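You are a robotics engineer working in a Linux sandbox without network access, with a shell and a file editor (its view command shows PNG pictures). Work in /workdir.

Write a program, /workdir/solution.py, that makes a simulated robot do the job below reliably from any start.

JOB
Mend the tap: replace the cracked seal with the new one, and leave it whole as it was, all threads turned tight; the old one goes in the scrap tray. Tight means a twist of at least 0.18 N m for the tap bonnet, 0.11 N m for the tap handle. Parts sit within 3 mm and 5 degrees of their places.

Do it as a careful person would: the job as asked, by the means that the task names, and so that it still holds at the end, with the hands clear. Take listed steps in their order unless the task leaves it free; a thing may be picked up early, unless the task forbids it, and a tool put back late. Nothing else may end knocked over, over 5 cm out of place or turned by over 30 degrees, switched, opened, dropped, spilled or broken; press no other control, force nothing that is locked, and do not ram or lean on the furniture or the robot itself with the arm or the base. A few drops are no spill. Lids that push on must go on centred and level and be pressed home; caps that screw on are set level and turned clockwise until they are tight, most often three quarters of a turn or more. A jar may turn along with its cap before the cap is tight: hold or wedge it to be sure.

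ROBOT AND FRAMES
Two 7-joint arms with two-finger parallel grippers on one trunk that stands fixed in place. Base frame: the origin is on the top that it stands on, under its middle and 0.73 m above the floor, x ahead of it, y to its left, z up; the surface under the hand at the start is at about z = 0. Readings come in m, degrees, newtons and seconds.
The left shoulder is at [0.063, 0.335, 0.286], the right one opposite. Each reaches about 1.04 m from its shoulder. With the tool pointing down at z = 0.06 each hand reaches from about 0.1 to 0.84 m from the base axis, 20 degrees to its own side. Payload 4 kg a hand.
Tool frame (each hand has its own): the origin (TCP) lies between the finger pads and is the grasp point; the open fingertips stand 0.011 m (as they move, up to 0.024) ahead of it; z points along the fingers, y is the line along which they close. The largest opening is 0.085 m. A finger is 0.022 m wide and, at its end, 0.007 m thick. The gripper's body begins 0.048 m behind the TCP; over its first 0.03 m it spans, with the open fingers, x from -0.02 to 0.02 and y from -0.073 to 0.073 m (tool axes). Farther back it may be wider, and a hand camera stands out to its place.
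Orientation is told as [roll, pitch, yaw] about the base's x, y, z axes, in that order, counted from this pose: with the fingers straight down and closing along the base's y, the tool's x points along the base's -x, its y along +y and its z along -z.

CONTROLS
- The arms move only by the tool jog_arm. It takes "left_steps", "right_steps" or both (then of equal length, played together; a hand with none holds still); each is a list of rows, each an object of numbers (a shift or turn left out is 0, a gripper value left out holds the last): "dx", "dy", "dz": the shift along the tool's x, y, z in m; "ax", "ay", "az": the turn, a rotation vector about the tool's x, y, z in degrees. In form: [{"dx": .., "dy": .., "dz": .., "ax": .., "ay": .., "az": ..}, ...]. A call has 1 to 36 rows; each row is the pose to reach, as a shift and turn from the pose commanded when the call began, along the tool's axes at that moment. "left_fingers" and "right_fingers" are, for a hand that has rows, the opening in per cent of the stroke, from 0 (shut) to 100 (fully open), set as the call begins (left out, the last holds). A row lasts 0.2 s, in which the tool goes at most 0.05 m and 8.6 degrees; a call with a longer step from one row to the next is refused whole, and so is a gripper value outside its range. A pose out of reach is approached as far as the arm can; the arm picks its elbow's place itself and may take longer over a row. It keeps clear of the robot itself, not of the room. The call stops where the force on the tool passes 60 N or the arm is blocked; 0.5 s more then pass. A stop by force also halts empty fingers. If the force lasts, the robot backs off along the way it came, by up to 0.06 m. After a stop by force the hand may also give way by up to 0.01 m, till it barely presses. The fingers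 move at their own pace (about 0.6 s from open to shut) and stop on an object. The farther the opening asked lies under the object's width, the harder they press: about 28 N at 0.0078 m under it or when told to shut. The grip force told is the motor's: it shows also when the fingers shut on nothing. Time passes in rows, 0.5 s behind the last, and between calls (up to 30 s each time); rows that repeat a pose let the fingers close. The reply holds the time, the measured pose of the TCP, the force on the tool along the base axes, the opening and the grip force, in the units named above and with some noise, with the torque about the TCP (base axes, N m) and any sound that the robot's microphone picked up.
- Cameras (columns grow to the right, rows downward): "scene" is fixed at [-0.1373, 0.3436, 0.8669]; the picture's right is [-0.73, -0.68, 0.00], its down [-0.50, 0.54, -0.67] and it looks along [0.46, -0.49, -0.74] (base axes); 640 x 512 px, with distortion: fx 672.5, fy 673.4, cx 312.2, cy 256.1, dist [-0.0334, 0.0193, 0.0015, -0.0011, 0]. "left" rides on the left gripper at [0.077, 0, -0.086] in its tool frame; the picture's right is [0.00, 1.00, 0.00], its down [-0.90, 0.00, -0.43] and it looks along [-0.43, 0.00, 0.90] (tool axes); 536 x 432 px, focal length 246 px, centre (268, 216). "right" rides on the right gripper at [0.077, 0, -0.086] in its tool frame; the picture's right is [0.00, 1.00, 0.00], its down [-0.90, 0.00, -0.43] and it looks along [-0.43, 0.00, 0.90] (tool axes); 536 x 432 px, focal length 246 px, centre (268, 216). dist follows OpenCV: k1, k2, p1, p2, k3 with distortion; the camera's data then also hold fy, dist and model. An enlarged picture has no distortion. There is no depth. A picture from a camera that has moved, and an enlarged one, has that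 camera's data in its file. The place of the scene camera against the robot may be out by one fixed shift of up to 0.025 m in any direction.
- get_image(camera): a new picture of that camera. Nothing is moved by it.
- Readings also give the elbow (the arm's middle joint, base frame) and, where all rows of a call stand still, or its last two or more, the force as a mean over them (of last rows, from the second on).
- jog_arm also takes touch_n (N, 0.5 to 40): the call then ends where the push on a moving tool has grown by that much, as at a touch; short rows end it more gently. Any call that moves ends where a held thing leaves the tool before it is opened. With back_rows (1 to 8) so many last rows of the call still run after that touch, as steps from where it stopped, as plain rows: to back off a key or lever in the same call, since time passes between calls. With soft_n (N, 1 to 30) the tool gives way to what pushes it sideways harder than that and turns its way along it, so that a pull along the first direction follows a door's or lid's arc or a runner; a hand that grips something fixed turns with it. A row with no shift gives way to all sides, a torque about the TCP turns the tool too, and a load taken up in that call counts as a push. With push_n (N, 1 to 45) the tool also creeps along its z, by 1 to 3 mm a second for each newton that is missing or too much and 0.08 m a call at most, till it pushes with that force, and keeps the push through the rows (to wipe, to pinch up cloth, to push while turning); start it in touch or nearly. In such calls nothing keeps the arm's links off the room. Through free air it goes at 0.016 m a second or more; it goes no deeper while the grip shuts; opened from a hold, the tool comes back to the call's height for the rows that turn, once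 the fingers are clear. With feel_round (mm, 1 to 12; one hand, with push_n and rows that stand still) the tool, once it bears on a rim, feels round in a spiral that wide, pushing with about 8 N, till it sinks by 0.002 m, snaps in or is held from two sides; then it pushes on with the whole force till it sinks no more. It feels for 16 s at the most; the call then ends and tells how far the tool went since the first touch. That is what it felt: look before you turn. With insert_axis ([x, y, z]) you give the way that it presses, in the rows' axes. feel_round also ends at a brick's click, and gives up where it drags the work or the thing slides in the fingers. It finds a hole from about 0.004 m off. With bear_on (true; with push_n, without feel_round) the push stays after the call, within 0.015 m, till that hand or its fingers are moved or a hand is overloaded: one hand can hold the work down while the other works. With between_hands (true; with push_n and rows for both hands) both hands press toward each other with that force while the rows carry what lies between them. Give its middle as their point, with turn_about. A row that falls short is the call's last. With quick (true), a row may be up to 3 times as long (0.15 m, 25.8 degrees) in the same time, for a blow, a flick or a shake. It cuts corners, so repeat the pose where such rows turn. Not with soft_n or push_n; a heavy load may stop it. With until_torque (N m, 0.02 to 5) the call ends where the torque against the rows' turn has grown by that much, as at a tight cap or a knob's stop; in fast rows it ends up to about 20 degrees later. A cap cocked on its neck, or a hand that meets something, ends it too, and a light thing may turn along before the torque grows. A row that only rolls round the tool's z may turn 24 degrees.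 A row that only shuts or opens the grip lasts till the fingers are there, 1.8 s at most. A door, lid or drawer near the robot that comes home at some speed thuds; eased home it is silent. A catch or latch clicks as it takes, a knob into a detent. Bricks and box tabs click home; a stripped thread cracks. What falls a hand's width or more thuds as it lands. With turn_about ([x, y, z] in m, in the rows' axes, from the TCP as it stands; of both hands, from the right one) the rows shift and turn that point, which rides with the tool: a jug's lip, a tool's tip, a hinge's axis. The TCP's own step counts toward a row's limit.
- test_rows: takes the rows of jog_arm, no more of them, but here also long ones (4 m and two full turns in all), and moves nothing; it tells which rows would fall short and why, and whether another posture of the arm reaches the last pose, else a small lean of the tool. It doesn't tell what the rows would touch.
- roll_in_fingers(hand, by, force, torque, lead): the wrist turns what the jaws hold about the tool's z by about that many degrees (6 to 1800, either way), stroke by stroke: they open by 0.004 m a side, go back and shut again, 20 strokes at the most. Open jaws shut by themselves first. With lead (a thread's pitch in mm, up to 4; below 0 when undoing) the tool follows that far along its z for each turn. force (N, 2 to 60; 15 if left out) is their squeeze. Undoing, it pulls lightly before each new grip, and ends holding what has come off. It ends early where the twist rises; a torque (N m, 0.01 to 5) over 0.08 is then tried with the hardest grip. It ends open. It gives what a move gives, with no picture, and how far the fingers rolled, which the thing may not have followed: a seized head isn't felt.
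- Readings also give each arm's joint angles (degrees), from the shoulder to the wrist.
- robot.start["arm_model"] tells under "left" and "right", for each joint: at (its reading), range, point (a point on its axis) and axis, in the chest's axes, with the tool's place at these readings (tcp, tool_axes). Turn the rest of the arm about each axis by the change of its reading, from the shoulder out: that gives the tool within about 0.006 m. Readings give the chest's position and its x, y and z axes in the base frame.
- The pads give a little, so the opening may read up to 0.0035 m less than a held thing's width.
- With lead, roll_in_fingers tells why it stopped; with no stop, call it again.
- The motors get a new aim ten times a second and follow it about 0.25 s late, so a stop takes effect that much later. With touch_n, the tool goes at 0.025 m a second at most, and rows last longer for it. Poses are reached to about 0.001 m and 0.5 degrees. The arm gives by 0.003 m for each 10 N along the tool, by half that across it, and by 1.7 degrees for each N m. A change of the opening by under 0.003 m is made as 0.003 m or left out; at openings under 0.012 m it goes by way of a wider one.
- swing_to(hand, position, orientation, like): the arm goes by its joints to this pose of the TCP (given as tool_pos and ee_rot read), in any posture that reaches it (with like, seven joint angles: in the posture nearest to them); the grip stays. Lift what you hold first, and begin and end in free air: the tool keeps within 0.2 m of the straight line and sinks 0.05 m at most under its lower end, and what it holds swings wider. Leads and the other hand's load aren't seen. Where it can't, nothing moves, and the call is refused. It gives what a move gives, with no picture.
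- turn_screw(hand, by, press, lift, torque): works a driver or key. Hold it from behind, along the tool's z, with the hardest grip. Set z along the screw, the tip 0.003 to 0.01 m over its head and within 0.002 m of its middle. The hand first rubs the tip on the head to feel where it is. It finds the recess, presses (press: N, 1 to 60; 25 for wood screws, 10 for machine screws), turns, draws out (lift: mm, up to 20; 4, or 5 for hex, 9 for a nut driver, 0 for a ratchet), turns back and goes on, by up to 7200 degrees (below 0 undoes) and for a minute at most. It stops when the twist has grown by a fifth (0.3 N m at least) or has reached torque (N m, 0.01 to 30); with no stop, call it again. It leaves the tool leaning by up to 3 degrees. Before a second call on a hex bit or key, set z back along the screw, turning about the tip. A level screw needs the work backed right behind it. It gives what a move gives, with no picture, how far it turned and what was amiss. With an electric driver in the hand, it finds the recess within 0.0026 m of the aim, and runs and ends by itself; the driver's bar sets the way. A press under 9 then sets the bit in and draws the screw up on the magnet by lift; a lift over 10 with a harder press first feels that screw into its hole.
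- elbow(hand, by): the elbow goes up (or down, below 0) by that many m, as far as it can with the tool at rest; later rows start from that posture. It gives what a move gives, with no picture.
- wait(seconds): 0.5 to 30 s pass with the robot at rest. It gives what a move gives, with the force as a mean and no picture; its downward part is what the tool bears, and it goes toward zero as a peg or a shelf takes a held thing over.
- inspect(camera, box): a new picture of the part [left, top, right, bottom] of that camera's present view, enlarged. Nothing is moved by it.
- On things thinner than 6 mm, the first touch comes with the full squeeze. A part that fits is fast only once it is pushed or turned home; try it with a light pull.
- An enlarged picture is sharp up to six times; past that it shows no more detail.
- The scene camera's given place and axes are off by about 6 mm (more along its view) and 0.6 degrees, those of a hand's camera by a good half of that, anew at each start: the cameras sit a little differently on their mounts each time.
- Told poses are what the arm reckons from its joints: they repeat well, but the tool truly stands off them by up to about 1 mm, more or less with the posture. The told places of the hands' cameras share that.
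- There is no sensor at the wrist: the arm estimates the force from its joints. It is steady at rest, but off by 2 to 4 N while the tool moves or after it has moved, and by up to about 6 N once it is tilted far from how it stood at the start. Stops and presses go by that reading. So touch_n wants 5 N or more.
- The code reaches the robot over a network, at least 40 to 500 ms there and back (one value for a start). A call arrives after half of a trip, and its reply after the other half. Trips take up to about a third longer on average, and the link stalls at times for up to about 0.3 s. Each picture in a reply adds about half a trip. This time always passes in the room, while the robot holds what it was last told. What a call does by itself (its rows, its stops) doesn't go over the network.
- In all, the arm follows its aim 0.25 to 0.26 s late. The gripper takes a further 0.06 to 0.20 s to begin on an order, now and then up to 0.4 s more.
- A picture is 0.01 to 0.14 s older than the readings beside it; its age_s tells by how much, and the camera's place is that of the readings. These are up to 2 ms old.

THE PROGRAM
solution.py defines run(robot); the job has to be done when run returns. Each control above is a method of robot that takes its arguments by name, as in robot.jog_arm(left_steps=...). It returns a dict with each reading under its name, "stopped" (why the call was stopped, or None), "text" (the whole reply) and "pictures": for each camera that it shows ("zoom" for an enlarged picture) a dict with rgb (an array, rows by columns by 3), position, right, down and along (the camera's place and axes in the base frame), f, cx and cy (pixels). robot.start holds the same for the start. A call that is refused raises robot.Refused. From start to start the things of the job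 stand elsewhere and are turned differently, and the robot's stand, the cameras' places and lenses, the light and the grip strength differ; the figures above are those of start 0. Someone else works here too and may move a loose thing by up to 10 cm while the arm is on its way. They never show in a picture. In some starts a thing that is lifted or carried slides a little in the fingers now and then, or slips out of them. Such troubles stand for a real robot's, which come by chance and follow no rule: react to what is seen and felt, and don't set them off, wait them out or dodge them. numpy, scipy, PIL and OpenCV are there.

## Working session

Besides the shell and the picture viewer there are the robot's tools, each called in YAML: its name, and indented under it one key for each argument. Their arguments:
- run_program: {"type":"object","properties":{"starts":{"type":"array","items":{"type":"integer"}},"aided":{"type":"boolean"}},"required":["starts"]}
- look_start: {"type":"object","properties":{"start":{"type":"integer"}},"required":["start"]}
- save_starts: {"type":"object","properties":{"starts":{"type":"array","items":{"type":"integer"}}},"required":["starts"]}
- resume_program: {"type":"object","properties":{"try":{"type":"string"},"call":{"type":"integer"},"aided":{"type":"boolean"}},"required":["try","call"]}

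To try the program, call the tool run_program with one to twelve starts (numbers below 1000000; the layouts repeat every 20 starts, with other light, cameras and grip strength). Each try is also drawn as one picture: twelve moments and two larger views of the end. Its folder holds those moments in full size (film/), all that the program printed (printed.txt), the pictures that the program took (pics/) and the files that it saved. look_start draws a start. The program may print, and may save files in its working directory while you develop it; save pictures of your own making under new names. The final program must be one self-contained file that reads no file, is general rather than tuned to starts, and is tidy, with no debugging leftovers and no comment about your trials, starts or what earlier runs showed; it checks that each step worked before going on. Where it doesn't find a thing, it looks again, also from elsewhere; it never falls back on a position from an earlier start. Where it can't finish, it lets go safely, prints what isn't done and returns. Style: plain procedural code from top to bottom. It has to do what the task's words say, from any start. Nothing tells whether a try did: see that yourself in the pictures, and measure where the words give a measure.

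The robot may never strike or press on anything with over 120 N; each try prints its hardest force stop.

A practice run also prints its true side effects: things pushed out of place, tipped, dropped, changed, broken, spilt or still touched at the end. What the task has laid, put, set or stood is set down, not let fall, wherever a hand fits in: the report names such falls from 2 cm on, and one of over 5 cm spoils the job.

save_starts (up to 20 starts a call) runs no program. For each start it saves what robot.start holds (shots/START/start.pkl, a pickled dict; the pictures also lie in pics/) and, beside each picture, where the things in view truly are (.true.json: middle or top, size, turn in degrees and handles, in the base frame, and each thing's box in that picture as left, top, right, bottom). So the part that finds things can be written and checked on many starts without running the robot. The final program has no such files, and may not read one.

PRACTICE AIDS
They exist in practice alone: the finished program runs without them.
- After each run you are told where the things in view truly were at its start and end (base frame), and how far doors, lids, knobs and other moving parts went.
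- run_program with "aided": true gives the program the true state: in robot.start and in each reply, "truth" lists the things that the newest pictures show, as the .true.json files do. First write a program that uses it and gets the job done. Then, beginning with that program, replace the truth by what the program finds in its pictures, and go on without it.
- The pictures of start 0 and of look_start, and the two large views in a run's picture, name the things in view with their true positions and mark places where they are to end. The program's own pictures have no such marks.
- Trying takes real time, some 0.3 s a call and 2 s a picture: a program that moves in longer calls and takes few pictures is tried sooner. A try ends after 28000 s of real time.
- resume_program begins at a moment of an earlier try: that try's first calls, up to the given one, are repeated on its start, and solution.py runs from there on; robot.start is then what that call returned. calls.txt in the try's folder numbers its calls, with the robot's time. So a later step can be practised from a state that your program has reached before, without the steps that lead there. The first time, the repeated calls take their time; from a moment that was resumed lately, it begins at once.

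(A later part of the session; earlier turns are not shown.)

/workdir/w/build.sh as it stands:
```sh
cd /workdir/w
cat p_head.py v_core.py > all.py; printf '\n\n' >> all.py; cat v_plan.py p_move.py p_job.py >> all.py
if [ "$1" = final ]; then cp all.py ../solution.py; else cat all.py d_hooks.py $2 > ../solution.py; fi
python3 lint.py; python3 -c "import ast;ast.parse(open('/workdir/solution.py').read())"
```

```bash
cd /workdir/runs/028_start12; grep -v "jog" log.txt | grep -v "see bonnet" | cut -c1-200 | sed -n 44,125p; grep -E "^ *(68[0-9]|69[0-9]|70[0-9]|71[0-9])\." log.txt | cut -c1-170
```

```text
 490.1 #209 plan right [356.0, 78.0, 130.0] [0.0, 0.0, 0.0] cost 2.0
 494.4 #212 plan right [356.0, 78.0, 130.0] [0.0, 0.0, -75.0] cost 0.6
 500.5 #215 plan right [170.0, 130.0, 106.0] [0.0, 0.0, 30.0] cost 4.5
 500.5 #215 put_on_stud ['bonnet']
 500.5 #215 pick_up ['bonnet']
 500.5 #216   test right hand would fall short: row 4 (row 4: joint 6 at its end (1 is at the shoulder); short by 0.0 m and 5.0 degrees; another post
 500.5 #217 plan right [364.0, 82.0, 28.0] [0.0, -35.0, -120.0] cost 64.3
 520.2 #229 held bonnet match 0.74 [2.3, -0.5, 19.0] [32.7, -0.2] was [1.8, -0.0, 19.5] [32.7, -0.2] err ([-0.0, 0.7, 0.4], 'tilt', 180) 059_held_bonnet
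 520.2 #229 put_aside ['right', 'right']
 520.2 #229 peaks [([176.0, 276.0], 0.31), ([360.0, 74.0], 0.31), ([248.0, -14.0], 0.28), ([402.0, 102.0], 0.28), ([226.0, 282.0], 0.25), ([438.0, 138.0], 0.24)]
 520.2 #230   test right hand would fall short: row 3, 4, 5 (row 3: the arm would meet the other arm; short by 0.004 m and 0.0 degrees; another postu
 520.2 #231 plan right [212.0, 273.0, 26.0] [0.0, 55.2, -150.0] cost 45.4
 532.7 #238 held bonnet match 0.70 [2.8, -1.0, 22.4] [34.8, -0.2] was [2.3, -0.5, 19.0] [32.7, -0.2] err ([1.8, 1.7, -1.5], 'tilt', 90) 060_held_bonnet
 534.7 #240 held bonnet match 0.70 [2.3, -0.6, 22.8] [34.9, -0.2] was [2.8, -1.0, 22.4] [34.8, -0.2] err ([2.1, 0.9, -2.8], 'tilt', 92) 061_held_bonnet
 542.9 #245 pick_up ['bonnet']
 555.4 #254 plan left [238.0, 282.0, 26.0] [0.0, 55.0, 30.1] cost 33.4
 571.1 #268 held bonnet match 0.77 [0.3, 0.1, 14.6] [-33.1, -0.6] was [-0.2, 0.0, 15.5] [-32.9, -0.3] err ([-0.0, 0.6, 1.1], 'tilt', 90) 065_held_bonnet
 571.1 #268 put_aside ['left', 'right']
 571.1 #268 peaks [([360.0, 74.0], 0.31), ([248.0, -14.0], 0.28), ([402.0, 102.0], 0.28), ([438.0, 138.0], 0.24), ([326.0, 34.0], 0.18), ([342.0, 122.0], 0.17)]
 571.1 #269 plan left [241.0, -18.0, 26.0] [0.0, -35.3, 30.0] cost 4.7
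 581.8 #277 held bonnet match 0.77 [-0.1, 0.1, 14.5] [-33.1, -0.6] was [0.3, 0.1, 14.6] [-33.1, -0.6] err ([-0.4, -0.4, -0.0], 'tilt', 1) 066_held_bonnet
 589.3 #282 pick_up ['bonnet']
 599.3 #289 plan right [249.0, -13.0, 28.0] [0.0, 0.0, 0.0] cost 0.0
 614.1 #300 held bonnet match 0.78 [-0.5, -0.3, 16.0] [-0.7, 0.2] was [-0.2, -0.0, 15.9] [-0.5, 0.4] err ([-0.9, -0.5, -0.7], 'tilt', 0) 070_held_bonnet
 614.1 #301 plan right [169.0, 130.0, 110.0] [0.0, -0.7, 30.0] cost 1.8
 618.2 #303 held bonnet match 0.77 [-0.5, -0.2, 15.7] [-1.0, 0.5] was [-0.5, -0.3, 16.0] [-0.7, 0.2] err ([-0.7, -0.8, 0.3], 'tilt', 1) 071_held_bonnet
 624.2 #305 screw_on ['right']
 694.4 #339 twist 0.13
 696.5 #341 twist 0.03
 700.2 #344 twist 0.43
 702.6 #346 twist 0.26
 706.1 #349 twist 0.27
 708.4 #351 twist 0.17
 712.1 #354 twist 0.8
 715.1 #356 twist 0.18
 715.1 #356 check_seated ['right', 'bonnet']
 717.1 #359 stud bonnet match 0.78 over seat [-0.0, -0.4, -1.0] err ([-0.2, -0.7, -0.5], 'tilt', 0) 072_stud_bonnet
 717.1 #359 STEP ['handle']
 717.1 #360 plan right [170.0, 130.0, 178.0] [0.0, 0.0, 30.0] cost 0.6
 717.1 #360 put_on_stud ['handle']
 717.1 #360 pick_up ['handle']
 717.1 #361 plan right [354.0, 192.0, 64.0] [0.0, 0.0, 0.0] cost 0.0
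 721.3 #363 see handle match 0.91 [353.7, 192.3, 39.5] [0.01, 0.0, 1.0] moved [0.1, -0.1, 0.0] err ([-1.3, 0.3, -0.5], 'tilt', 0) 073_see_handle
 725.2 #366 see handle match 0.79 [353.7, 192.3, 39.5] [0.01, 0.0, 1.0] moved [0.0, 0.0, 0.0] err ([-1.3, 0.3, -0.5], 'tilt', 0) 074_see_handle
 730.0 #371 held handle match 0.81 [-0.8, -0.4, 25.0] [-0.2, 0.4] was [-0.5, 0.0, 25.0] [-0.0, 0.2] err ([-0.7, 0.3, 0.3], 'tilt', 0) 075_held_handle
 730.0 #372 plan right [169.0, 130.0, 186.0] [0.0, -0.2, 30.0] cost 0.3
 733.6 #374 held handle match 0.80 [-0.7, -0.4, 25.4] [-0.3, 0.5] was [-0.8, -0.4, 25.0] [-0.2, 0.4] err ([-0.3, -1.1, -0.3], 'tilt', 0) 076_held_handle
 737.1 #376 screw_on ['right']
 866.2 #434 twist 0.35
 868.4 #436 twist 0.03
 871.9 #439 twist 0.84
 874.0 #441 twist 0.16
 874.0 #441 check_seated ['right', 'handle']
 876.1 #444 stud handle match 0.89 over seat [-0.7, 0.1, -0.2] err ([-0.9, -0.1, -0.7], 'tilt', 0) 077_stud_handle
 876.1 #444 >>> The tap: steps left 0
 876.1 #444 free_the_hand []
 883.3 #448    swing_to right [0.05, -0.33, 0.71] [279.9, -549.7, 419.6] [-54.2, 0.0, -9.3, 85.9, 0.3, 94.2, 125.0] 
 680.6 #332   jog r stroke 8 [169.9, 129.1, 105.3] [-0.1, 0.2, -90.3] F [1.7, -2.0, -0.4] Tz 0.05 w 33.6 35.9 el 0.63  
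 683.0 #333   jog r stroke 8 [170.3, 130.1, 105.2] [0.1, -0.4, 30.0] F [1.8, 2.0, -0.6] Tz 0.03 w 47.3 0.0 el 0.52  
 686.0 #334   jog r set_finge 1 [170.2, 130.1, 105.3] [0.0, -0.5, 29.9] F [2.5, 2.1, 0.6] Tz -0.02 w 33.6 36.2 el 0.52  
 687.0 #335   jog r stroke 8 [169.4, 129.6, 104.9] [0.1, -0.1, 11.7] F [-2.0, -1.2, 0.0] Tz -0.21 w 34.3 35.9 el 0.56 stopped in row 5 (right hand): the torque grew by th
 688.5 #336   jog r stroke 3 [171.3, 130.6, 106.3] [0.2, 0.1, 30.3] F [0.6, 0.1, 0.0] Tz -0.03 w 47.5 0.0 el 0.52  
 689.9 #337   jog r set_finge 1 [170.3, 129.7, 106.4] [-0.1, -0.1, 30.5] F [0.0, 1.2, 0.3] Tz -0.03 w 34.8 35.6 el 0.52  
 691.1 #338   jog r stroke 8 [170.9, 129.8, 105.9] [-0.2, 0.0, 1.3] F [0.5, -1.7, 1.3] Tz 0.54 w 34.3 35.4 el 0.54  
 694.4 #339 twist 0.13
 694.4 #340   jog r set_finge 1 [170.8, 129.8, 105.8] [-0.2, -0.1, 0.4] F [0.6, -1.0, 0.9] Tz 0.03 w 46.8 0.0 el 0.54  
 696.5 #341 twist 0.03
 696.5 #342   jog r set_finge 1 [170.9, 129.7, 105.8] [-0.2, -0.1, 0.5] F [1.2, -1.3, 2.5] Tz 0.16 w 34.3 35.9 el 0.54  
 697.7 #343   jog r stroke 4 [170.9, 129.6, 105.7] [-0.2, -0.1, -8.0] F [1.4, -1.0, 0.3] Tz 0.62 w 34.8 35.9 el 0.55  
 700.2 #344 twist 0.43
 700.2 #345   jog r set_finge 1 [170.9, 129.6, 105.7] [-0.2, -0.2, -8.4] F [1.1, 0.1, 0.2] Tz 0.26 w 47.3 0.0 el 0.55  
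 702.6 #346 twist 0.26
 702.6 #347   jog r set_finge 1 [170.9, 129.6, 105.7] [-0.2, -0.2, -8.4] F [1.5, -0.2, 1.8] Tz 0.33 w 34.8 36.0 el 0.55  
 703.6 #348   jog r stroke 4 [171.4, 129.3, 105.6] [-0.3, -0.2, -17.5] F [1.2, -2.3, 0.4] Tz 0.32 w 34.3 36.5 el 0.55  
 706.1 #349 twist 0.27
 706.1 #350   jog r set_finge 1 [170.7, 130.3, 105.9] [-0.2, -0.2, -17.5] F [2.1, 0.7, -1.0] Tz 0.17 w 46.8 0.1 el 0.55  
 708.4 #351 twist 0.17
 708.4 #352   jog r set_finge 1 [170.5, 129.6, 106.0] [-0.6, -0.2, -17.6] F [1.5, -1.6, -0.6] Tz 0.05 w 34.3 36.1 el 0.55  
 709.6 #353   jog r stroke 4 [171.9, 128.8, 106.0] [-0.4, -0.3, -25.4] F [2.3, -5.7, 0.0] Tz 0.8 w 34.0 36.0 el 0.56  
 712.1 #354 twist 0.8
 712.1 #355   jog r set_finge 1 [171.7, 128.9, 106.0] [-0.4, -0.3, -25.7] F [0.3, -0.7, -1.5] Tz 0.19 w 47.3 0.1 el 0.56  
 715.1 #356 twist 0.18
 715.1 #356 check_seated ['right', 'bonnet']
 715.1 #357   jog r check_sea 3 [170.7, 130.2, 161.1] [0.0, 0.1, -26.6] F [0.7, -1.0, -1.2] Tz 0.12 w 47.3 0.1 el 0.58  
 716.3 #358   jog r check_sea 1 [170.7, 130.2, 160.7] [0.0, 0.1, -26.5] F [0.6, -1.0, -1.3] Tz 0.12 w 47.3 0.0 el 0.58  
 717.1 #359 stud bonnet match 0.78 over seat [-0.0, -0.4, -1.0] err ([-0.2, -0.7, -0.5], 'tilt', 0) 072_stud_bonnet
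 717.1 #359 STEP ['handle']
 717.1 #360 plan right [170.0, 130.0, 178.0] [0.0, 0.0, 30.0] cost 0.6
 717.1 #360 put_on_stud ['handle']
 717.1 #360 pick_up ['handle']
 717.1 #361 plan right [354.0, 192.0, 64.0] [0.0, 0.0, 0.0] cost 0.0
 717.1 #362   jog r travel 9 [354.5, 193.1, 113.8] [-0.1, -0.2, 0.2] F [0.3, -0.2, 0.4] Tz 0.01 w 43.2 0.2 el 0.48  
```

```bash
cd /workdir/w; sh build.sh
```

```text
undefined set() unused {None} long [823, 1218] lines 1394
```

run_program:
  starts: [10,11,13,15,18,19,20,21,22,23,24,25]
  aided: true

```text
start 10: the program ran to its end; ended at 1066 s after 550 calls; force stops 0; side effects: none; picture: runs/029_start10/film.png
truly, at the start (base frame, m): new seal middle [0.353, 0.289, 0.006], turned -47.0 degrees; tap bonnet middle [0.27, 0.03, 0.089], turned -90.0 degrees; tap handle middle [0.27, 0.03, 0.154], turned -90.0 degrees; drip scrap top [0.282, -0.272, 0.004], turned -61.0 degrees; leaflet middle [0.502, -0.308, 0.133], turned -90.0 degrees; handle rest middle [0.243, -0.113, 0.017], turned -91.0 degrees; scrap tray middle [0.282, -0.272, 0.013], turned -61.0 degrees
truly, at the end (base frame, m): new seal middle [0.27, 0.029, 0.091], turned -45.0 degrees; tap bonnet middle [0.27, 0.03, 0.089], turned 6.0 degrees; tap handle middle [0.27, 0.03, 0.154], turned -4.0 degrees; cracked seal middle [0.283, -0.27, 0.01], turned -75.0 degrees; drip scrap top [0.282, -0.272, 0.004], turned -61.0 degrees
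212 stopped in row 6 (right hand): the held thing left the tool; the commanded pose is now the measured  ['heard: thud']
Setback: the handle has slipped out of the fingers.
433 stopped in row 5 (right hand): the held thing left the tool; the commanded pose is now the measured  []
Setback: the new seal has slipped out of the fingers.
512 stopped in row 5 (right hand): the held thing left the tool; the commanded pose is now the measured  ['heard: thud']
Setback: the bonnet has slipped out of the fingers.
Setback: the bonnet is not where it should be.
792 stopped in row 5 (right hand): the torque grew by the amount asked; the commanded pose is now the me []
1038 stopped in row 8 (right hand): the torque grew by the amount asked; the commanded pose is now the me []
The tap is mended.

start 11: the program ran to its end; ended at 843 s after 432 calls; force stops 0; side effects: none; picture: runs/029_start11/film.png
truly, at the start (base frame, m): new seal middle [0.153, 0.238, 0.006], turned 155.0 degrees; tap bonnet middle [0.27, 0.13, 0.089], turned -90.0 degrees; tap handle middle [0.27, 0.13, 0.154], turned -90.0 degrees; drip scrap top [0.226, -0.207, 0.004], turned -71.0 degrees; leaflet middle [0.521, -0.218, 0.133], turned -73.0 degrees; handle rest middle [0.251, -0.037, 0.017], turned -74.0 degrees; scrap tray middle [0.226, -0.207, 0.013], turned -71.0 degrees
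truly, at the end (base frame, m): new seal middle [0.27, 0.129, 0.091], turned 135.0 degrees; tap bonnet middle [0.27, 0.13, 0.089], turned -147.0 degrees; tap handle middle [0.27, 0.13, 0.154], turned -89.0 degrees; cracked seal middle [0.228, -0.207, 0.009], turned -105.0 degrees; drip scrap top [0.226, -0.207, 0.004], turned -71.0 degrees
Setback: neither arm has a clear way to the place.
Setback: the bonnet is not where it should be.
620 stopped in row 5 (right hand): the torque grew by the amount asked; the commanded pose is now the me []
818 stopped in row 4 (right hand): the torque grew by the amount asked; the commanded pose is now the me []
The tap is mended.

start 13: the program ran to its end; ended at 673 s after 330 calls; force stops 0; side effects: none; picture: runs/029_start13/film.png
truly, at the start (base frame, m): new seal middle [0.243, 0.218, 0.006], turned -176.0 degrees; tap bonnet middle [0.27, 0.08, 0.089], turned -90.0 degrees; tap handle middle [0.27, 0.08, 0.154], turned -90.0 degrees; drip scrap top [0.245, -0.182, 0.004], turned -96.0 degrees; leaflet middle [0.496, -0.265, 0.133], turned -95.0 degrees; handle rest middle [0.204, -0.049, 0.017], turned -76.0 degrees
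truly, at the end (base frame, m): tap bonnet middle [0.27, 0.08, 0.089], turned -105.0 degrees; tap handle middle [0.27, 0.08, 0.154], turned -83.0 degrees; cracked seal middle [0.247, -0.183, 0.01], turned -90.0 degrees; drip scrap top [0.245, -0.182, 0.004], turned -96.0 degrees
474 stopped in row 5 (right hand): the torque grew by the amount asked; the commanded pose is now the me []
641 stopped in row 8 (right hand): the torque grew by the amount asked; the commanded pose is now the me []
The tap is mended.

start 15: the program ran to its end; ended at 782 s after 335 calls; force stops 0; side effects: none; picture: runs/029_start15/film.png
truly, at the start (base frame, m): new seal middle [0.312, 0.2, 0.006], turned 49.0 degrees; tap bonnet middle [0.32, 0.08, 0.089], turned -90.0 degrees; tap handle middle [0.32, 0.08, 0.154], turned -90.0 degrees; drip scrap top [0.245, -0.197, 0.004], turned -86.0 degrees
truly, at the end (base frame, m): tap bonnet middle [0.32, 0.08, 0.089], turned -102.0 degrees; tap handle middle [0.32, 0.08, 0.154], turned -87.0 degrees; cracked seal middle [0.247, -0.196, 0.01], turned -105.0 degrees; drip scrap top [0.245, -0.197, 0.004], turned -86.0 degrees
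544 stopped in row 5 (right hand): the torque grew by the amount asked; the commanded pose is now the me []
746 stopped in row 8 (right hand): the torque grew by the amount asked; the commanded pose is now the me []
The tap is mended.

start 18: the program ran to its end; ended at 624 s after 328 calls; force stops 0; side effects: none; picture: runs/029_start18/film.png
truly, at the start (base frame, m): new seal middle [0.344, 0.264, 0.006], turned -58.0 degrees; tap bonnet middle [0.32, 0.08, 0.089], turned -90.0 degrees; tap handle middle [0.32, 0.08, 0.154], turned -90.0 degrees; drip scrap top [0.303, -0.243, 0.004], turned -125.0 degrees; scrap tray middle [0.303, -0.243, 0.013], turned -125.0 degrees; leaflet middle [0.59, -0.261, 0.133], turned -81.0 degrees; handle rest middle [0.204, 0.047, 0.017], turned -124.0 degrees
truly, at the end (base frame, m): tap bonnet middle [0.32, 0.08, 0.089], turned 166.0 degrees; tap handle middle [0.32, 0.08, 0.154], turned -79.0 degrees; cracked seal middle [0.304, -0.242, 0.01], turned -120.0 degrees; drip scrap top [0.303, -0.243, 0.004], turned -125.0 degrees
440 stopped in row 8 (right hand): the torque grew by the amount asked; the commanded pose is now the me []
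601 stopped in row 8 (right hand): the torque grew by the amount asked; the commanded pose is now the me []
The tap is mended.

start 19: the program ran to its end; ended at 739 s after 336 calls; force stops 0; side effects: none; picture: runs/029_start19/film.png
truly, at the start (base frame, m): new seal middle [0.168, 0.253, 0.006], turned 86.0 degrees; tap bonnet middle [0.22, 0.08, 0.089], turned -90.0 degrees; tap handle middle [0.22, 0.08, 0.154], turned -90.0 degrees; drip scrap top [0.252, -0.236, 0.004], turned -99.0 degrees
truly, at the end (base frame, m): tap bonnet middle [0.22, 0.08, 0.089], turned 11.0 degrees; tap handle middle [0.22, 0.08, 0.154], turned -85.0 degrees; cracked seal middle [0.254, -0.235, 0.01], turned -75.0 degrees; drip scrap top [0.252, -0.236, 0.004], turned -99.0 degrees
525 stopped in row 5 (right hand): the torque grew by the amount asked; the commanded pose is now the me []
710 stopped in row 4 (right hand): the torque grew by the amount asked; the commanded pose is now the me []
The tap is mended.

start 20: the program ran to its end; ended at 829 s after 415 calls; force stops 0; side effects: none; picture: runs/029_start20/film.png
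truly, at the start (base frame, m): new seal middle [0.259, 0.038, 0.006], turned -177.0 degrees; tap bonnet middle [0.32, 0.13, 0.089], turned -90.0 degrees; tap handle middle [0.32, 0.13, 0.154], turned -90.0 degrees; drip scrap top [0.244, -0.181, 0.004], turned -76.0 degrees; leaflet middle [0.535, -0.191, 0.133], turned -84.0 degrees; handle rest middle [0.338, -0.011, 0.017], turned -69.0 degrees; scrap tray middle [0.244, -0.181, 0.013], turned -76.0 degrees
truly, at the end (base frame, m): tap bonnet middle [0.32, 0.13, 0.089], turned -103.0 degrees; tap handle middle [0.32, 0.13, 0.154], turned 14.0 degrees; cracked seal middle [0.249, -0.18, 0.01], turned -75.0 degrees; drip scrap top [0.244, -0.181, 0.004], turned -76.0 degrees
488 stopped in row 5 (right hand): the torque grew by the amount asked; the commanded pose is now the me []
538 stopped in row 7 (right hand): the held thing left the tool; the commanded pose is now the measured  ['heard: thud']
Setback: the handle has slipped out of the fingers.
796 stopped in row 8 (right hand): the torque grew by the amount asked; the commanded pose is now the me []
The tap is mended.

start 21: the program ran to its end; ended at 682 s after 345 calls; force stops 0; side effects: none; picture: runs/029_start21/film.png
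truly, at the start (base frame, m): new seal middle [0.312, 0.233, 0.006], turned -60.0 degrees; tap bonnet middle [0.27, 0.13, 0.089], turned -90.0 degrees; tap handle middle [0.27, 0.13, 0.154], turned -90.0 degrees; drip scrap top [0.258, -0.204, 0.004], turned -56.0 degrees; leaflet middle [0.533, -0.205, 0.133], turned -101.0 degrees
truly, at the end (base frame, m): tap bonnet middle [0.27, 0.13, 0.089], turned -108.0 degrees; tap handle middle [0.27, 0.13, 0.154], turned -87.0 degrees; cracked seal middle [0.262, -0.204, 0.01], turned -90.0 degrees; drip scrap top [0.258, -0.204, 0.004], turned -56.0 degrees
469 stopped in row 5 (right hand): the torque grew by the amount asked; the commanded pose is now the me []
651 stopped in row 8 (right hand): the torque grew by the amount asked; the commanded pose is now the me []
The tap is mended.

start 22: the program ran to its end; ended at 675 s after 333 calls; force stops 0; side effects: none; picture: runs/029_start22/film.png
truly, at the start (base frame, m): new seal middle [0.249, 0.154, 0.006], turned -32.0 degrees; tap bonnet middle [0.12, -0.02, 0.089], turned -90.0 degrees; tap handle middle [0.12, -0.02, 0.154], turned -90.0 degrees; drip scrap top [0.18, -0.334, 0.004], turned -97.0 degrees; leaflet middle [0.383, -0.314, 0.133], turned -81.0 degrees; handle rest middle [0.182, -0.191, 0.017], turned -110.0 degrees
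truly, at the end (base frame, m): tap bonnet middle [0.12, -0.02, 0.089], turned -1.0 degrees; tap handle middle [0.12, -0.02, 0.154], turned -87.0 degrees; cracked seal middle [0.179, -0.332, 0.01], turned -15.0 degrees; drip scrap top [0.18, -0.334, 0.004], turned -97.0 degrees; leaflet middle [0.383, -0.314, 0.133], turned -81.0 degrees; tap spares carton middle [0.41, 0.4, 0.028], turned -98.0 degrees
476 stopped in row 5 (left hand): the torque grew by the amount asked; the commanded pose is now the mea []
643 stopped in row 8 (left hand): the torque grew by the amount asked; the commanded pose is now the mea []
The tap is mended.

start 23: the program ran to its end; ended at 666 s after 380 calls; force stops 0; side effects: none; picture: runs/029_start23/film.png
truly, at the start (base frame, m): new seal middle [0.355, 0.266, 0.006], turned 22.0 degrees; tap bonnet middle [0.32, 0.13, 0.089], turned -90.0 degrees; tap handle middle [0.32, 0.13, 0.154], turned -90.0 degrees; drip scrap top [0.354, -0.184, 0.004], turned -91.0 degrees; leaflet middle [0.536, -0.224, 0.133], turned -95.0 degrees; handle rest middle [0.329, -0.018, 0.017], turned -101.0 degrees
truly, at the end (base frame, m): tap bonnet middle [0.32, 0.13, 0.089], turned -104.0 degrees; tap handle middle [0.32, 0.13, 0.154], turned -85.0 degrees; cracked seal middle [0.355, -0.184, 0.01], turned -90.0 degrees; drip scrap top [0.354, -0.185, 0.004], turned -91.0 degrees
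428 stopped in row 5 (right hand): the torque grew by the amount asked; the commanded pose is now the me []
476 stopped in row 4 (right hand): the torque grew by the amount asked; the commanded pose is now the me []
637 stopped in row 8 (right hand): the torque grew by the amount asked; the commanded pose is now the me []
The tap is mended.

start 24: the program ran to its end; ended at 901 s after 401 calls; force stops 0; side effects: none; picture: runs/029_start24/film.png
truly, at the start (base frame, m): new seal middle [0.178, 0.309, 0.006], turned 58.0 degrees; tap bonnet middle [0.27, 0.08, 0.089], turned -90.0 degrees; tap handle middle [0.27, 0.08, 0.154], turned -90.0 degrees; drip scrap top [0.234, -0.219, 0.004], turned -86.0 degrees; leaflet middle [0.503, -0.262, 0.133], turned -99.0 degrees; handle rest middle [0.248, -0.087, 0.017], turned -94.0 degrees; scrap tray middle [0.234, -0.219, 0.013], turned -86.0 degrees; tap spares carton middle [0.56, 0.5, 0.028], turned -98.0 degrees
truly, at the end (base frame, m): new seal middle [0.27, 0.08, 0.091], turned 140.0 degrees; tap bonnet middle [0.27, 0.08, 0.089], turned -103.0 degrees; tap handle middle [0.27, 0.08, 0.154], turned -81.0 degrees
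Setback: the new seal is not where it should be.
414 stopped in row 7 (left hand): the arm was blocked (arm near the other arm); the commanded pose is no []
521 stopped in row 5 (right hand): the held thing left the tool; the commanded pose is now the measured  ['heard: thud']
Setback: the bonnet has slipped out of the fingers.
673 stopped in row 5 (right hand): the torque grew by the amount asked; the commanded pose is now the me []
872 stopped in row 4 (right hand): the torque grew by the amount asked; the commanded pose is now the me []
The tap is mended.

start 25: the program ran to its end; ended at 639 s after 336 calls; force stops 0; side effects: none; picture: runs/029_start25/film.png
truly, at the start (base frame, m): new seal middle [0.314, 0.225, 0.006], turned 98.0 degrees; tap bonnet middle [0.27, 0.03, 0.089], turned -90.0 degrees; tap handle middle [0.27, 0.03, 0.154], turned -90.0 degrees; drip scrap top [0.27, -0.26, 0.004], turned -102.0 degrees; leaflet middle [0.504, -0.353, 0.133], turned -94.0 degrees; scrap tray middle [0.27, -0.26, 0.013], turned -102.0 degrees; handle rest middle [0.177, -0.115, 0.017], turned -101.0 degrees
truly, at the end (base frame, m): tap bonnet middle [0.27, 0.03, 0.089], turned 5.0 degrees; tap handle middle [0.27, 0.03, 0.154], turned -80.0 degrees; cracked seal middle [0.272, -0.259, 0.01], turned -90.0 degrees; drip scrap top [0.27, -0.26, 0.004], turned -102.0 degrees; leaflet middle [0.504, -0.353, 0.133], turned -94.0 degrees
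451 stopped in row 5 (right hand): the torque grew by the amount asked; the commanded pose is now the me []
611 stopped in row 4 (right hand): the torque grew by the amount asked; the commanded pose is now the me []
The tap is mended.
```

```bash
cd /workdir/runs; for d in 029_*; do echo -n "$d: "; grep -E "twist|screw_on" $d/log.txt | awk '{if($3=="screw_on"){printf " | "; n=0} else {if(n%2==0) a=$4; else printf "%.2f ", a-$4; n++}}'; echo; done; grep -v "jog" 029_start11/log.txt | cut -c1-190 | grep -B12 -A25 ">>> Setback: neither"
```

```text
029_start10:  | 0.00 0.33 0.06  | 0.00 0.59 0.58 
029_start11:  | 0.00 -0.02 0.19 0.09 -0.03 0.25  | 0.00 0.37 0.54 
029_start13:  | 0.00 0.31 0.02  | 0.00 0.66 0.58 
029_start15:  | 0.00 0.03 -0.03 0.25  | 0.00 0.40 0.31 
029_start18:  | 0.00 0.35 0.18  | 0.00 0.34 0.64 
029_start19:  | 0.00 0.00 0.38  | 0.00 0.39 0.44 
029_start20:  | 0.00 -0.04 0.01 -0.07 0.34  | 0.00 0.43 0.56 
029_start21:  | 0.00 0.20 0.10 -0.07 0.43  | 0.00 0.51 0.66 
029_start22:  | 0.00 0.46 0.27  | 0.00 0.42 0.91 
029_start23:  | 0.00 0.10 0.02 0.23 0.03 0.11 0.02 0.23 0.17 -0.09 -0.23 0.40  | 0.00 0.62 0.38 
029_start24:  | 0.00 0.25 -0.12  | 0.00 0.55 0.42 
029_start25:  | 0.00 0.42 -0.04  | 0.00 0.27 0.63 
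 382.2 #177   test right hand would fall short: row 1, 2 (row 1: the arm would meet the other arm; short by 0.057 m and 0.0 degrees; another posture 
 382.2 #178   test right hand would fall short: row 1, 2 (row 1: the arm would meet the other arm; short by 0.057 m and 0.0 degrees; another posture 
 382.2 #179   test right hand would fall short: row 1, 2 (row 1: the arm would meet the other arm; short by 0.057 m and 0.0 degrees; another posture 
 382.2 #180   test right hand would fall short: row 1, 2, 3 (row 1: the arm would meet the other arm; short by 0.057 m and 0.0 degrees; another postu
 382.2 #181   test right hand would fall short: row 1, 2, 3 (row 1: the arm would meet the other arm; short by 0.057 m and 0.0 degrees; another postu
 382.2 #182   test right hand would fall short: row 1, 2, 3, 4, 5 (row 1: the arm would meet the other arm; short by 0.057 m and 0.0 degrees; another
 382.2 #183   test right hand would fall short: row 1, 2, 3, 4, 5, 6 (row 1: the arm would meet the other arm; short by 0.057 m and 0.0 degrees; anot
 382.2 #184   test right hand would fall short: row 1, 2, 3, 4, 5, 6 (row 1: the arm would meet the other arm; short by 0.057 m and 0.0 degrees; anot
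 382.2 #185   test right hand would fall short: row 1, 2 (row 1: the arm would meet the other arm; short by 0.057 m and 0.0 degrees; another posture 
 382.2 #186   test right hand would fall short: row 1, 2 (row 1: the arm would meet the other arm; short by 0.057 m and 0.0 degrees; another posture 
 382.2 #187   test right hand would fall short: row 1, 2 (row 1: the arm would meet the other arm; short by 0.057 m and 0.0 degrees; another posture 
 382.2 #188   test right hand would fall short: row 1, 2 (row 1: the arm would meet the other arm; short by 0.057 m and 0.0 degrees; another posture 
 382.2 #188 >>> Setback: neither arm has a clear way to the place.
 382.2 #188 free_the_hand []
 392.6 #190 held new seal match 0.89 [0.9, 0.7, 21.2] [-1.0, 1.0] was [0.5, 0.4, 20.8] [-0.9, 0.9] err ([-0.3, 0.4, 0.0], 'tilt', 1) 029_held_new_seal
 392.6 #190 put_aside ['right', 'right']
 392.6 #190 peaks [([168.0, 218.0], 0.37), ([196.0, 264.0], 0.36), ([132.0, 178.0], 0.28), ([244.0, 280.0], 0.24), ([156.0, 134.0], 0.2), ([204.0, 70.0], 0.19)]
 392.6 #191 plan right [169.0, 217.0, 27.0] [0.0, -1.0, 0.0] cost 0.0
 395.3 #193 held new seal match 0.89 [0.7, 0.6, 21.3] [-1.0, 0.7] was [0.9, 0.7, 21.2] [-1.0, 1.0] err ([-0.3, 0.3, -0.3], 'tilt', 1) 030_held_new_seal
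 403.3 #198 see new seal match 0.98 [168.3, 217.8, 5.5] [0.0, 0.0, 1.0] moved [0.3, -0.2, 0.0] err ([0.3, -0.2, -0.5], 'tilt', 0) 031_see_new_seal
 403.3 #198 look_for ['new seal']
 408.6 #200 wide 032_wide_right
 413.2 #202 wide 033_wide_left
 415.6 #204 wide 034_wide_right
 418.0 #206 wide 035_wide_left
 418.0 #206 peaks [([172.0, 216.0], 0.71), ([170.0, 56.0], 0.22), ([-44.0, 352.0], 0.16), ([166.0, 86.0], 0.14)]
 418.0 #206 identify ['new seal']
 422.7 #208 plan right [168.0, 216.0, 130.0] [0.0, 0.0, 0.0] cost 0.0
 426.7 #210 see new seal match 0.98 [168.2, 217.8, 5.5] [-0.0, 0.0, 1.0] moved [0.3, 1.9, 0.0] err ([0.2, -0.2, -0.5], 'tilt', 0) 036_see_new_seal
 426.7 #210 see new seal match 0.53 [161.5, 219.8, 10.5] [-0.9, 0.45, 0.0] moved [-6.4, 3.9, -0.0] err ([-6.5, 1.8, 4.5], 'tilt', 0) 037_see_new_seal
 426.7 #210 see new seal match 0.98 [168.2, 217.8, 5.4] [-0.01, 0.0, 1.0] moved [0.0, -0.0, -0.1] err ([0.2, -0.2, -0.6], 'tilt', 0) 038_see_new_seal
 426.7 #211 plan right [168.0, 216.0, 130.0] [0.0, 0.0, 30.0] cost 1.5
 430.5 #213 see new seal match 0.98 [168.3, 217.6, 5.5] [-0.0, -0.0, 1.0] moved [0.4, 1.7, -0.0] err ([0.3, -0.4, -0.5], 'tilt', 0) 039_see_new_seal
 430.5 #213 see new seal match 0.48 [168.0, 212.2, 10.5] [-0.39, 0.92, 0.0] moved [0.1, -3.8, -0.0] err ([-0.0, -5.8, 4.5], 'tilt', 0) 040_see_new_seal
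 430.5 #213 see new seal match 0.98 [168.4, 217.7, 5.3] [-0.01, -0.0, 1.0] moved [0.1, 0.0, -0.2] err ([0.4, -0.3, -0.7], 'tilt', 0) 041_see_new_seal
 430.5 #214   test right hand would fall short: row 3, 4, 5 (row 3: the arm would meet the other arm; short by 0.0 m and 56.0 degrees; another postur
 430.5 #215   test right hand would fall short: row 3, 4, 5 (row 3: the arm would meet the other arm; short by 0.0 m and 72.0 degrees; another postur
 430.5 #216   test right hand would fall short: row 3, 4, 5 (row 3: the arm would meet the other arm; short by 0.0 m and 86.0 degrees; another postur
```

```bash
cd /workdir/runs; grep -v "jog" 029_start10/log.txt | cut -c1-190 | awk '/identify/{id=1} /put_on_stud|STEP|plan/{id=0} {if(!(id && $3=="see")) print}' | sed -n 22,150p | grep -v " wide "
```

```text
  59.5 #33 plan right [271.0, 31.0, 178.0] [0.0, 0.0, 10.0] cost 0.7
 208.9 #89 put_aside ['right', 'right']
 208.9 #89 peaks [([168.0, 116.0], 0.38), ([196.0, 164.0], 0.36), ([270.0, 184.0], 0.36), ([320.0, 184.0], 0.35), ([224.0, 206.0], 0.33), ([370.0, 184.0], 0.33)]
 208.9 #90 plan right [169.0, 116.0, 64.0] [0.0, -0.3, 0.0] cost 0.0
 211.8 #91 >>> Setback: the handle has slipped out of the fingers.
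 211.8 #91 free_the_hand []
 214.6 #92 look_for ['handle']
 227.8 #100 peaks [([190.0, 106.0], 0.52), ([158.0, 150.0], 0.49), ([162.0, 120.0], 0.32), ([186.0, 138.0], 0.15)]
 227.8 #100 identify ['handle']
 232.7 #102 plan right [190.0, 106.0, 130.0] [0.0, 0.0, 0.0] cost 0.0
 236.4 #104 see handle match 0.29 [159.6, 129.8, 39.5] [0.0, -0.0, 1.0] moved [-30.4, 23.8, -0.0] err ([-8.4, 3.8, 24.5], 'tilt', 87) 018_see_handle
 236.4 #104 see handle match 0.71 [168.7, 127.2, 14.4] [-0.59, 0.81, 0.06] moved [-21.3, 21.2, 0.1] err ([0.7, 1.2, -0.6], 'tilt', 87) 019_see_handle
 236.4 #104 see handle match 0.36 [162.6, 135.9, 39.5] [-0.0, -0.01, -1.0] moved [-27.4, 29.9, -0.0] err ([-5.4, 9.9, 24.5], 'tilt', 87) 020_see_handle
 236.4 #104 see handle match 0.69 [168.5, 127.0, 15.2] [-0.59, 0.81, 0.06] moved [-0.2, -0.1, 0.8] err ([0.5, 1.0, 0.2], 'tilt', 87) 021_see_handle
 236.4 #105 plan right [190.0, 106.0, 130.0] [0.0, 0.0, 15.0] cost 1.7
 244.7 #107 see handle match 0.33 [160.1, 133.0, 39.5] [0.0, -0.0, 1.0] moved [-29.9, 27.0, -0.0] err ([-7.9, 7.0, 24.5], 'tilt', 87) 022_see_handle
 244.7 #107 see handle match 0.71 [168.7, 127.2, 14.4] [-0.59, 0.81, 0.06] moved [-21.3, 21.2, 0.1] err ([0.7, 1.2, -0.6], 'tilt', 87) 023_see_handle
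 244.7 #107 see handle match 0.37 [166.0, 130.7, 39.5] [0.0, -0.0, -1.0] moved [-24.0, 24.7, 0.0] err ([-2.0, 4.7, 24.5], 'tilt', 87) 024_see_handle
 244.7 #107 see handle match 0.70 [168.5, 127.1, 15.2] [-0.59, 0.8, 0.06] moved [-0.1, -0.2, 0.8] err ([0.5, 1.1, 0.2], 'tilt', 87) 025_see_handle
 244.7 #108 plan right [190.0, 106.0, 130.0] [0.0, 0.0, -75.0] cost 0.6
 255.5 #110 see handle match 0.34 [170.7, 135.9, 39.5] [0.0, 0.0, 1.0] moved [-19.3, 29.9, -0.0] err ([2.7, 9.9, 24.5], 'tilt', 87) 026_see_handle
 255.5 #110 see handle match 0.65 [169.4, 126.8, 14.4] [-0.59, 0.81, 0.05] moved [-20.6, 20.8, 0.0] err ([1.4, 0.8, -0.6], 'tilt', 87) 027_see_handle
 255.5 #110 see handle match 0.36 [174.1, 133.2, 39.5] [-0.0, -0.01, -1.0] moved [-15.9, 27.2, -0.0] err ([6.1, 7.2, 24.5], 'tilt', 87) 028_see_handle
 255.5 #110 see handle match 0.73 [169.7, 126.9, 16.4] [-0.59, 0.81, 0.03] moved [0.3, 0.1, 2.0] err ([1.7, 0.9, 1.4], 'tilt', 87) 029_see_handle
 255.5 #110 see handle match 0.70 [168.7, 127.1, 14.5] [-0.58, 0.81, 0.06] moved [-0.0, -0.0, 0.1] err ([0.7, 1.1, -0.5], 'tilt', 87) 030_see_handle
 255.5 #110 see handle match 0.72 [168.7, 127.2, 14.5] [-0.59, 0.81, 0.06] moved [-0.0, 0.1, 0.0] err ([0.7, 1.2, -0.5], 'tilt', 87) 031_see_handle
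 255.5 #110 see handle match 0.66 [169.4, 126.8, 14.5] [-0.59, 0.81, 0.05] moved [0.7, -0.3, 0.1] err ([1.4, 0.8, -0.5], 'tilt', 87) 032_see_handle
 255.5 #110 see handle match 0.70 [168.7, 127.1, 14.5] [-0.58, 0.81, 0.06] moved [0.0, -0.1, 0.1] err ([0.7, 1.1, -0.5], 'tilt', 87) 033_see_handle
 255.5 #110 see handle match 0.70 [168.7, 127.2, 14.5] [-0.59, 0.81, 0.06] moved [-0.0, -0.0, 0.1] err ([0.7, 1.2, -0.5], 'tilt', 87) 034_see_handle
 255.5 #110 see handle match 0.65 [169.4, 126.8, 14.5] [-0.59, 0.81, 0.05] moved [0.7, -0.4, 0.1] err ([1.4, 0.8, -0.5], 'tilt', 87) 035_see_handle
 255.5 #110 see handle match 0.72 [168.7, 127.1, 14.5] [-0.59, 0.81, 0.05] moved [-0.7, 0.3, 0.1] err ([0.7, 1.1, -0.5], 'tilt', 87) 036_see_handle
 255.5 #110 see handle match 0.73 [168.7, 127.2, 14.4] [-0.59, 0.81, 0.05] moved [-0.7, 0.4, 0.1] err ([0.7, 1.2, -0.6], 'tilt', 87) 037_see_handle
 255.5 #110 see handle match 0.67 [169.4, 126.8, 14.4] [-0.59, 0.81, 0.05] moved [0.0, -0.0, 0.0] err ([1.4, 0.8, -0.6], 'tilt', 87) 038_see_handle
 255.5 #110 STEP ['bonnet']
 255.5 #110 unscrew ['bonnet']
 255.5 #111 plan right [270.0, 30.0, 106.0] [0.0, 0.0, -20.0] cost 4.5
 346.5 #143 put_aside ['right', 'right']
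 346.5 #143 peaks [([270.0, 186.0], 0.35), ([320.0, 186.0], 0.35), ([370.0, 184.0], 0.33), ([230.0, 216.0], 0.32), ([456.0, 88.0], 0.32), ([468.0, 10.0], 0.31)]
 346.5 #144 plan right [270.0, 186.0, 27.0] [0.0, 0.1, 0.0] cost 0.0
 350.5 #146 held bonnet match 0.73 [0.2, 1.1, 18.3] [-1.7, 0.1] was [0.5, 0.0, 15.7] [0.1, -0.2] err ([0.5, 0.9, 0.7], 'tilt', 1) 039_held_bonnet
 352.4 #148 held bonnet match 0.75 [-1.2, 0.9, 19.6] [-0.4, -0.0] was [0.2, 1.1, 18.3] [-1.7, 0.1] err ([1.8, 0.7, 0.4], 'tilt', 1) 040_held_bonnet
 354.9 #150 held bonnet match 0.70 [-0.1, 0.8, 18.9] [-1.6, 0.0] was [-1.2, 0.9, 19.6] [-0.4, -0.0] err ([1.1, 1.4, 0.6], 'tilt', 0) 041_held_bonnet
 364.4 #155 see bonnet match 0.83 [270.1, 186.1, 11.5] [0.0, 0.0, 1.0] moved [0.1, 0.1, 0.0] err ([1.1, 1.1, -0.5], 'tilt', 0) 042_see_bonnet
 364.4 #155 STEP []
 364.4 #155 scrap_old_seal []
 364.4 #155 pick_up ['cracked seal']
 372.0 #157 plan left [271.0, 31.0, 112.0] [0.0, 0.0, 0.0] cost 0.7
 376.8 #159 see cracked seal match 0.79 [269.5, 30.0, 91.5] [0.01, -0.0, 1.0] moved [-1.3, -1.0, 0.0] err ([-0.5, 0.0, -0.5], 'tilt', 0) 043_see_cracked_seal
 381.7 #162 see cracked seal match 0.72 [269.2, 29.8, 91.6] [0.01, -0.0, 1.0] moved [-0.3, -0.2, 0.1] err ([-0.8, -0.2, -0.4], 'tilt', 0) 044_see_cracked_seal
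 389.1 #167 held cracked seal match 0.87 [0.0, -0.1, 20.2] [0.4, -0.5] was [0.1, -0.0, 21.4] [-0.4, -0.1] err ([-1.3, -0.2, 0.8], 'tilt', 0) 045_held_cracked_seal
 389.1 #168 plan left [283.0, -270.0, 30.0] [0.0, 0.4, 15.0] cost 0.4
 394.1 #170 held cracked seal match 0.85 [-0.3, -0.5, 19.4] [0.3, -0.5] was [0.0, -0.1, 20.2] [0.4, -0.5] err ([-0.5, -1.0, 0.4], 'tilt', 0) 046_held_cracked_seal
 395.9 #172 in_tray True [282.8, -270.4, 9.5]
 405.7 #176 see cracked seal match 0.96 [283.5, -270.1, 9.6] [-0.0, -0.0, 1.0] moved [0.6, 0.2, 0.1] err ([0.5, -0.1, -0.4], 'tilt', 0) 048_see_cracked_seal
 405.7 #177 in_tray True [283.5, -270.1, 9.6]
 405.7 #177 STEP []
 405.7 #177 fit_new_seal []
 405.7 #177 put_on_stud ['new seal']
 405.7 #177 pick_up ['new seal']
 413.1 #179 plan right [353.0, 291.0, 27.0] [0.0, 0.0, 0.0] cost 0.5
 419.5 #181 see new seal match 0.81 [353.6, 290.8, 5.7] [-0.01, -0.0, 1.0] moved [1.0, -0.2, 0.2] err ([0.6, 1.8, -0.3], 'tilt', 0) 050_see_new_seal
 424.2 #184 see new seal match 0.67 [353.9, 290.5, 5.9] [-0.01, 0.0, 1.0] moved [0.3, -0.2, 0.2] err ([0.9, 1.5, -0.1], 'tilt', 0) 051_see_new_seal
 430.3 #189 held new seal match 0.88 [0.0, 0.5, 20.1] [-1.0, -0.1] was [-0.6, 0.0, 21.1] [0.3, -0.0] err ([0.4, 1.4, 1.3], 'tilt', 0) 052_held_new_seal
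 430.3 #190 plan right [270.0, 30.0, 112.0] [0.0, -1.0, 0.0] cost 0.9
 433.4 #191 >>> Setback: the new seal has slipped out of the fingers.
 433.4 #191 free_the_hand []
 436.6 #192 look_for ['new seal']
 445.0 #200 peaks [([264.0, 296.0], 0.44), ([30.0, 384.0], 0.23), ([-36.0, 268.0], 0.22), ([188.0, 150.0], 0.22)]
 445.0 #200 identify ['new seal']
 449.1 #202 plan right [263.0, 295.0, 130.0] [0.0, 0.0, 0.0] cost 0.0
 451.8 #204 see new seal match 0.97 [263.4, 294.9, 5.6] [-0.0, -0.0, 1.0] moved [0.4, -0.4, 0.1] err ([1.4, 0.9, -0.4], 'tilt', 0) 057_see_new_seal
 451.8 #204 see new seal match 0.43 [261.8, 299.6, 10.5] [-0.2, 0.98, 0.0] moved [-1.2, 4.4, 0.0] err ([-0.2, 5.6, 4.5], 'tilt', 0) 058_see_new_seal
 451.8 #204 see new seal match 0.98 [262.9, 294.9, 7.0] [-0.01, 0.0, 1.0] moved [-0.5, 0.0, 1.5] err ([0.9, 0.9, 1.0], 'tilt', 0) 059_see_new_seal
 451.8 #205 plan right [263.0, 295.0, 130.0] [0.0, 0.0, 15.0] cost 1.7
 455.6 #207 see new seal match 0.97 [263.4, 295.0, 5.5] [-0.0, -0.0, 1.0] moved [0.4, -0.3, 0.0] err ([1.4, 1.0, -0.5], 'tilt', 0) 060_see_new_seal
 455.6 #207 see new seal match 0.44 [260.6, 299.1, 10.5] [-0.45, 0.89, 0.0] moved [-2.4, 3.8, -0.0] err ([-1.4, 5.1, 4.5], 'tilt', 0) 061_see_new_seal
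 455.6 #207 see new seal match 0.98 [263.1, 294.9, 6.7] [-0.01, -0.0, 1.0] moved [-0.4, -0.1, 1.2] err ([1.1, 0.9, 0.7], 'tilt', 0) 062_see_new_seal
 455.6 #208 plan right [263.0, 295.0, 130.0] [0.0, 0.0, -75.0] cost 0.6
 461.4 #210 see new seal match 0.99 [263.8, 294.6, 5.6] [-0.0, 0.0, 1.0] moved [0.8, -0.7, 0.1] err ([1.8, 0.6, -0.4], 'tilt', 0) 063_see_new_seal
 461.4 #210 see new seal match 0.43 [267.5, 298.0, 10.5] [0.86, 0.52, -0.0] moved [4.5, 2.7, -0.0] err ([5.5, 4.0, 4.5], 'tilt', 0) 064_see_new_seal
 461.4 #210 see new seal match 0.97 [263.8, 295.0, 6.6] [-0.0, -0.0, 1.0] moved [-0.1, 0.4, 1.1] err ([1.8, 1.0, 0.6], 'tilt', 0) 065_see_new_seal
 461.4 #210 see new seal match 0.98 [263.4, 294.9, 5.6] [-0.01, -0.0, 1.0] moved [-0.0, 0.0, 0.1] err ([1.4, 0.9, -0.4], 'tilt', 0) 066_see_new_seal
 461.4 #210 see new seal match 0.98 [263.4, 295.0, 5.6] [-0.01, -0.0, 1.0] moved [0.0, 0.1, 0.0] err ([1.4, 1.0, -0.4], 'tilt', 0) 067_see_new_seal
 461.4 #210 see new seal match 0.98 [263.8, 294.6, 5.6] [-0.0, 0.0, 1.0] moved [0.4, -0.3, 0.1] err ([1.8, 0.6, -0.4], 'tilt', 0) 068_see_new_seal
 461.4 #210 see new seal match 0.98 [263.4, 294.9, 5.6] [-0.01, -0.0, 1.0] moved [-0.0, -0.1, 0.1] err ([1.4, 0.9, -0.4], 'tilt', 0) 069_see_new_seal
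 461.4 #210 see new seal match 0.98 [263.4, 295.0, 5.6] [-0.01, -0.0, 1.0] moved [-0.0, -0.0, 0.0] err ([1.4, 1.0, -0.4], 'tilt', 0) 070_see_new_seal
 461.4 #210 see new seal match 0.98 [263.8, 294.6, 5.6] [-0.0, 0.0, 1.0] moved [0.4, -0.4, 0.1] err ([1.8, 0.6, -0.4], 'tilt', 0) 071_see_new_seal
 461.4 #210 see new seal match 0.98 [263.4, 294.9, 5.6] [-0.0, 0.0, 1.0] moved [-0.4, 0.3, 0.1] err ([1.4, 0.9, -0.4], 'tilt', 0) 072_see_new_seal
 461.4 #210 see new seal match 0.98 [263.4, 295.0, 5.6] [-0.0, -0.0, 1.0] moved [-0.4, 0.4, 0.0] err ([1.4, 1.0, -0.4], 'tilt', 0) 073_see_new_seal
 461.4 #210 see new seal match 0.99 [263.8, 294.6, 5.6] [-0.0, 0.0, 1.0] moved [-0.0, 0.0, 0.0] err ([1.8, 0.6, -0.4], 'tilt', 0) 074_see_new_seal
 461.4 #210 fit_new_seal []
 461.4 #210 put_on_stud ['new seal']
 461.4 #210 pick_up ['new seal']
 461.4 #211 plan right [264.0, 295.0, 27.0] [0.0, 0.0, 0.0] cost 0.0
 467.3 #213 see new seal match 0.86 [263.8, 295.2, 5.7] [-0.01, 0.0, 1.0] moved [0.0, 0.6, 0.2] err ([1.8, 1.2, -0.3], 'tilt', 0) 075_see_new_seal
 472.0 #216 see new seal match 0.66 [263.8, 295.1, 5.9] [-0.01, -0.0, 1.0] moved [-0.0, -0.1, 0.2] err ([1.8, 1.1, -0.1], 'tilt', 0) 076_see_new_seal
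 478.2 #221 held new seal match 0.81 [0.3, 0.8, 19.3] [-0.9, -0.1] was [0.1, 0.0, 21.5] [0.6, -0.2] err ([0.3, 0.8, 0.8], 'tilt', 0) 077_held_new_seal
 478.2 #222 plan right [270.0, 29.0, 111.0] [0.0, -0.9, 0.0] cost 1.1
 483.0 #224 held new seal match 0.84 [0.1, 1.2, 19.3] [-0.8, -0.2] was [0.3, 0.8, 19.3] [-0.9, -0.1] err ([1.0, 0.4, 0.4], 'tilt', 1) 078_held_new_seal
 491.0 #227 check_seated ['right', 'new seal']
 493.5 #230 stud new seal match 0.81 over seat [0.3, -0.2, 1.4] err ([0.5, 0.9, 0.9], 'tilt', 0) 079_stud_new_seal
 493.5 #230 STEP ['bonnet']
 493.5 #231 plan right [270.0, 30.0, 106.0] [0.0, 0.0, -20.0] cost 4.5
 493.5 #231 put_on_stud ['bonnet']
 493.5 #231 pick_up ['bonnet']
 493.5 #232 plan right [270.0, 186.0, 28.0] [0.0, 0.0, 0.0] cost 0.0
 498.5 #234 see bonnet match 0.82 [270.3, 186.0, 11.6] [0.01, 0.0, 1.0] moved [0.1, -0.1, 0.1] err ([1.3, 1.0, -0.4], 'tilt', 0) 080_see_bonnet
 503.3 #237 see bonnet match 0.72 [270.0, 186.0, 11.9] [0.01, 0.0, 1.0] moved [-0.3, 0.1, 0.3] err ([1.0, 1.0, -0.1], 'tilt', 0) 081_see_bonnet
 509.1 #242 held bonnet match 0.79 [0.2, 1.0, 15.4] [-1.0, -0.2] was [-0.1, 0.0, 15.9] [-0.6, 0.1] err ([0.4, 1.4, 1.4], 'tilt', 0) 082_held_bonnet
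 509.1 #243 plan right [270.0, 29.0, 109.0] [0.0, -1.0, -20.0] cost 1.1
 512.3 #244 >>> Setback: the bonnet has slipped out of the fingers.
 512.3 #244 free_the_hand []
 515.0 #245 look_for ['bonnet']
 527.8 #253 peaks [([274.0, 128.0], 0.62), ([178.0, 158.0], 0.2), ([198.0, 130.0], 0.14), ([-60.0, 340.0], 0.1)]
 527.8 #253 identify ['bonnet']
```

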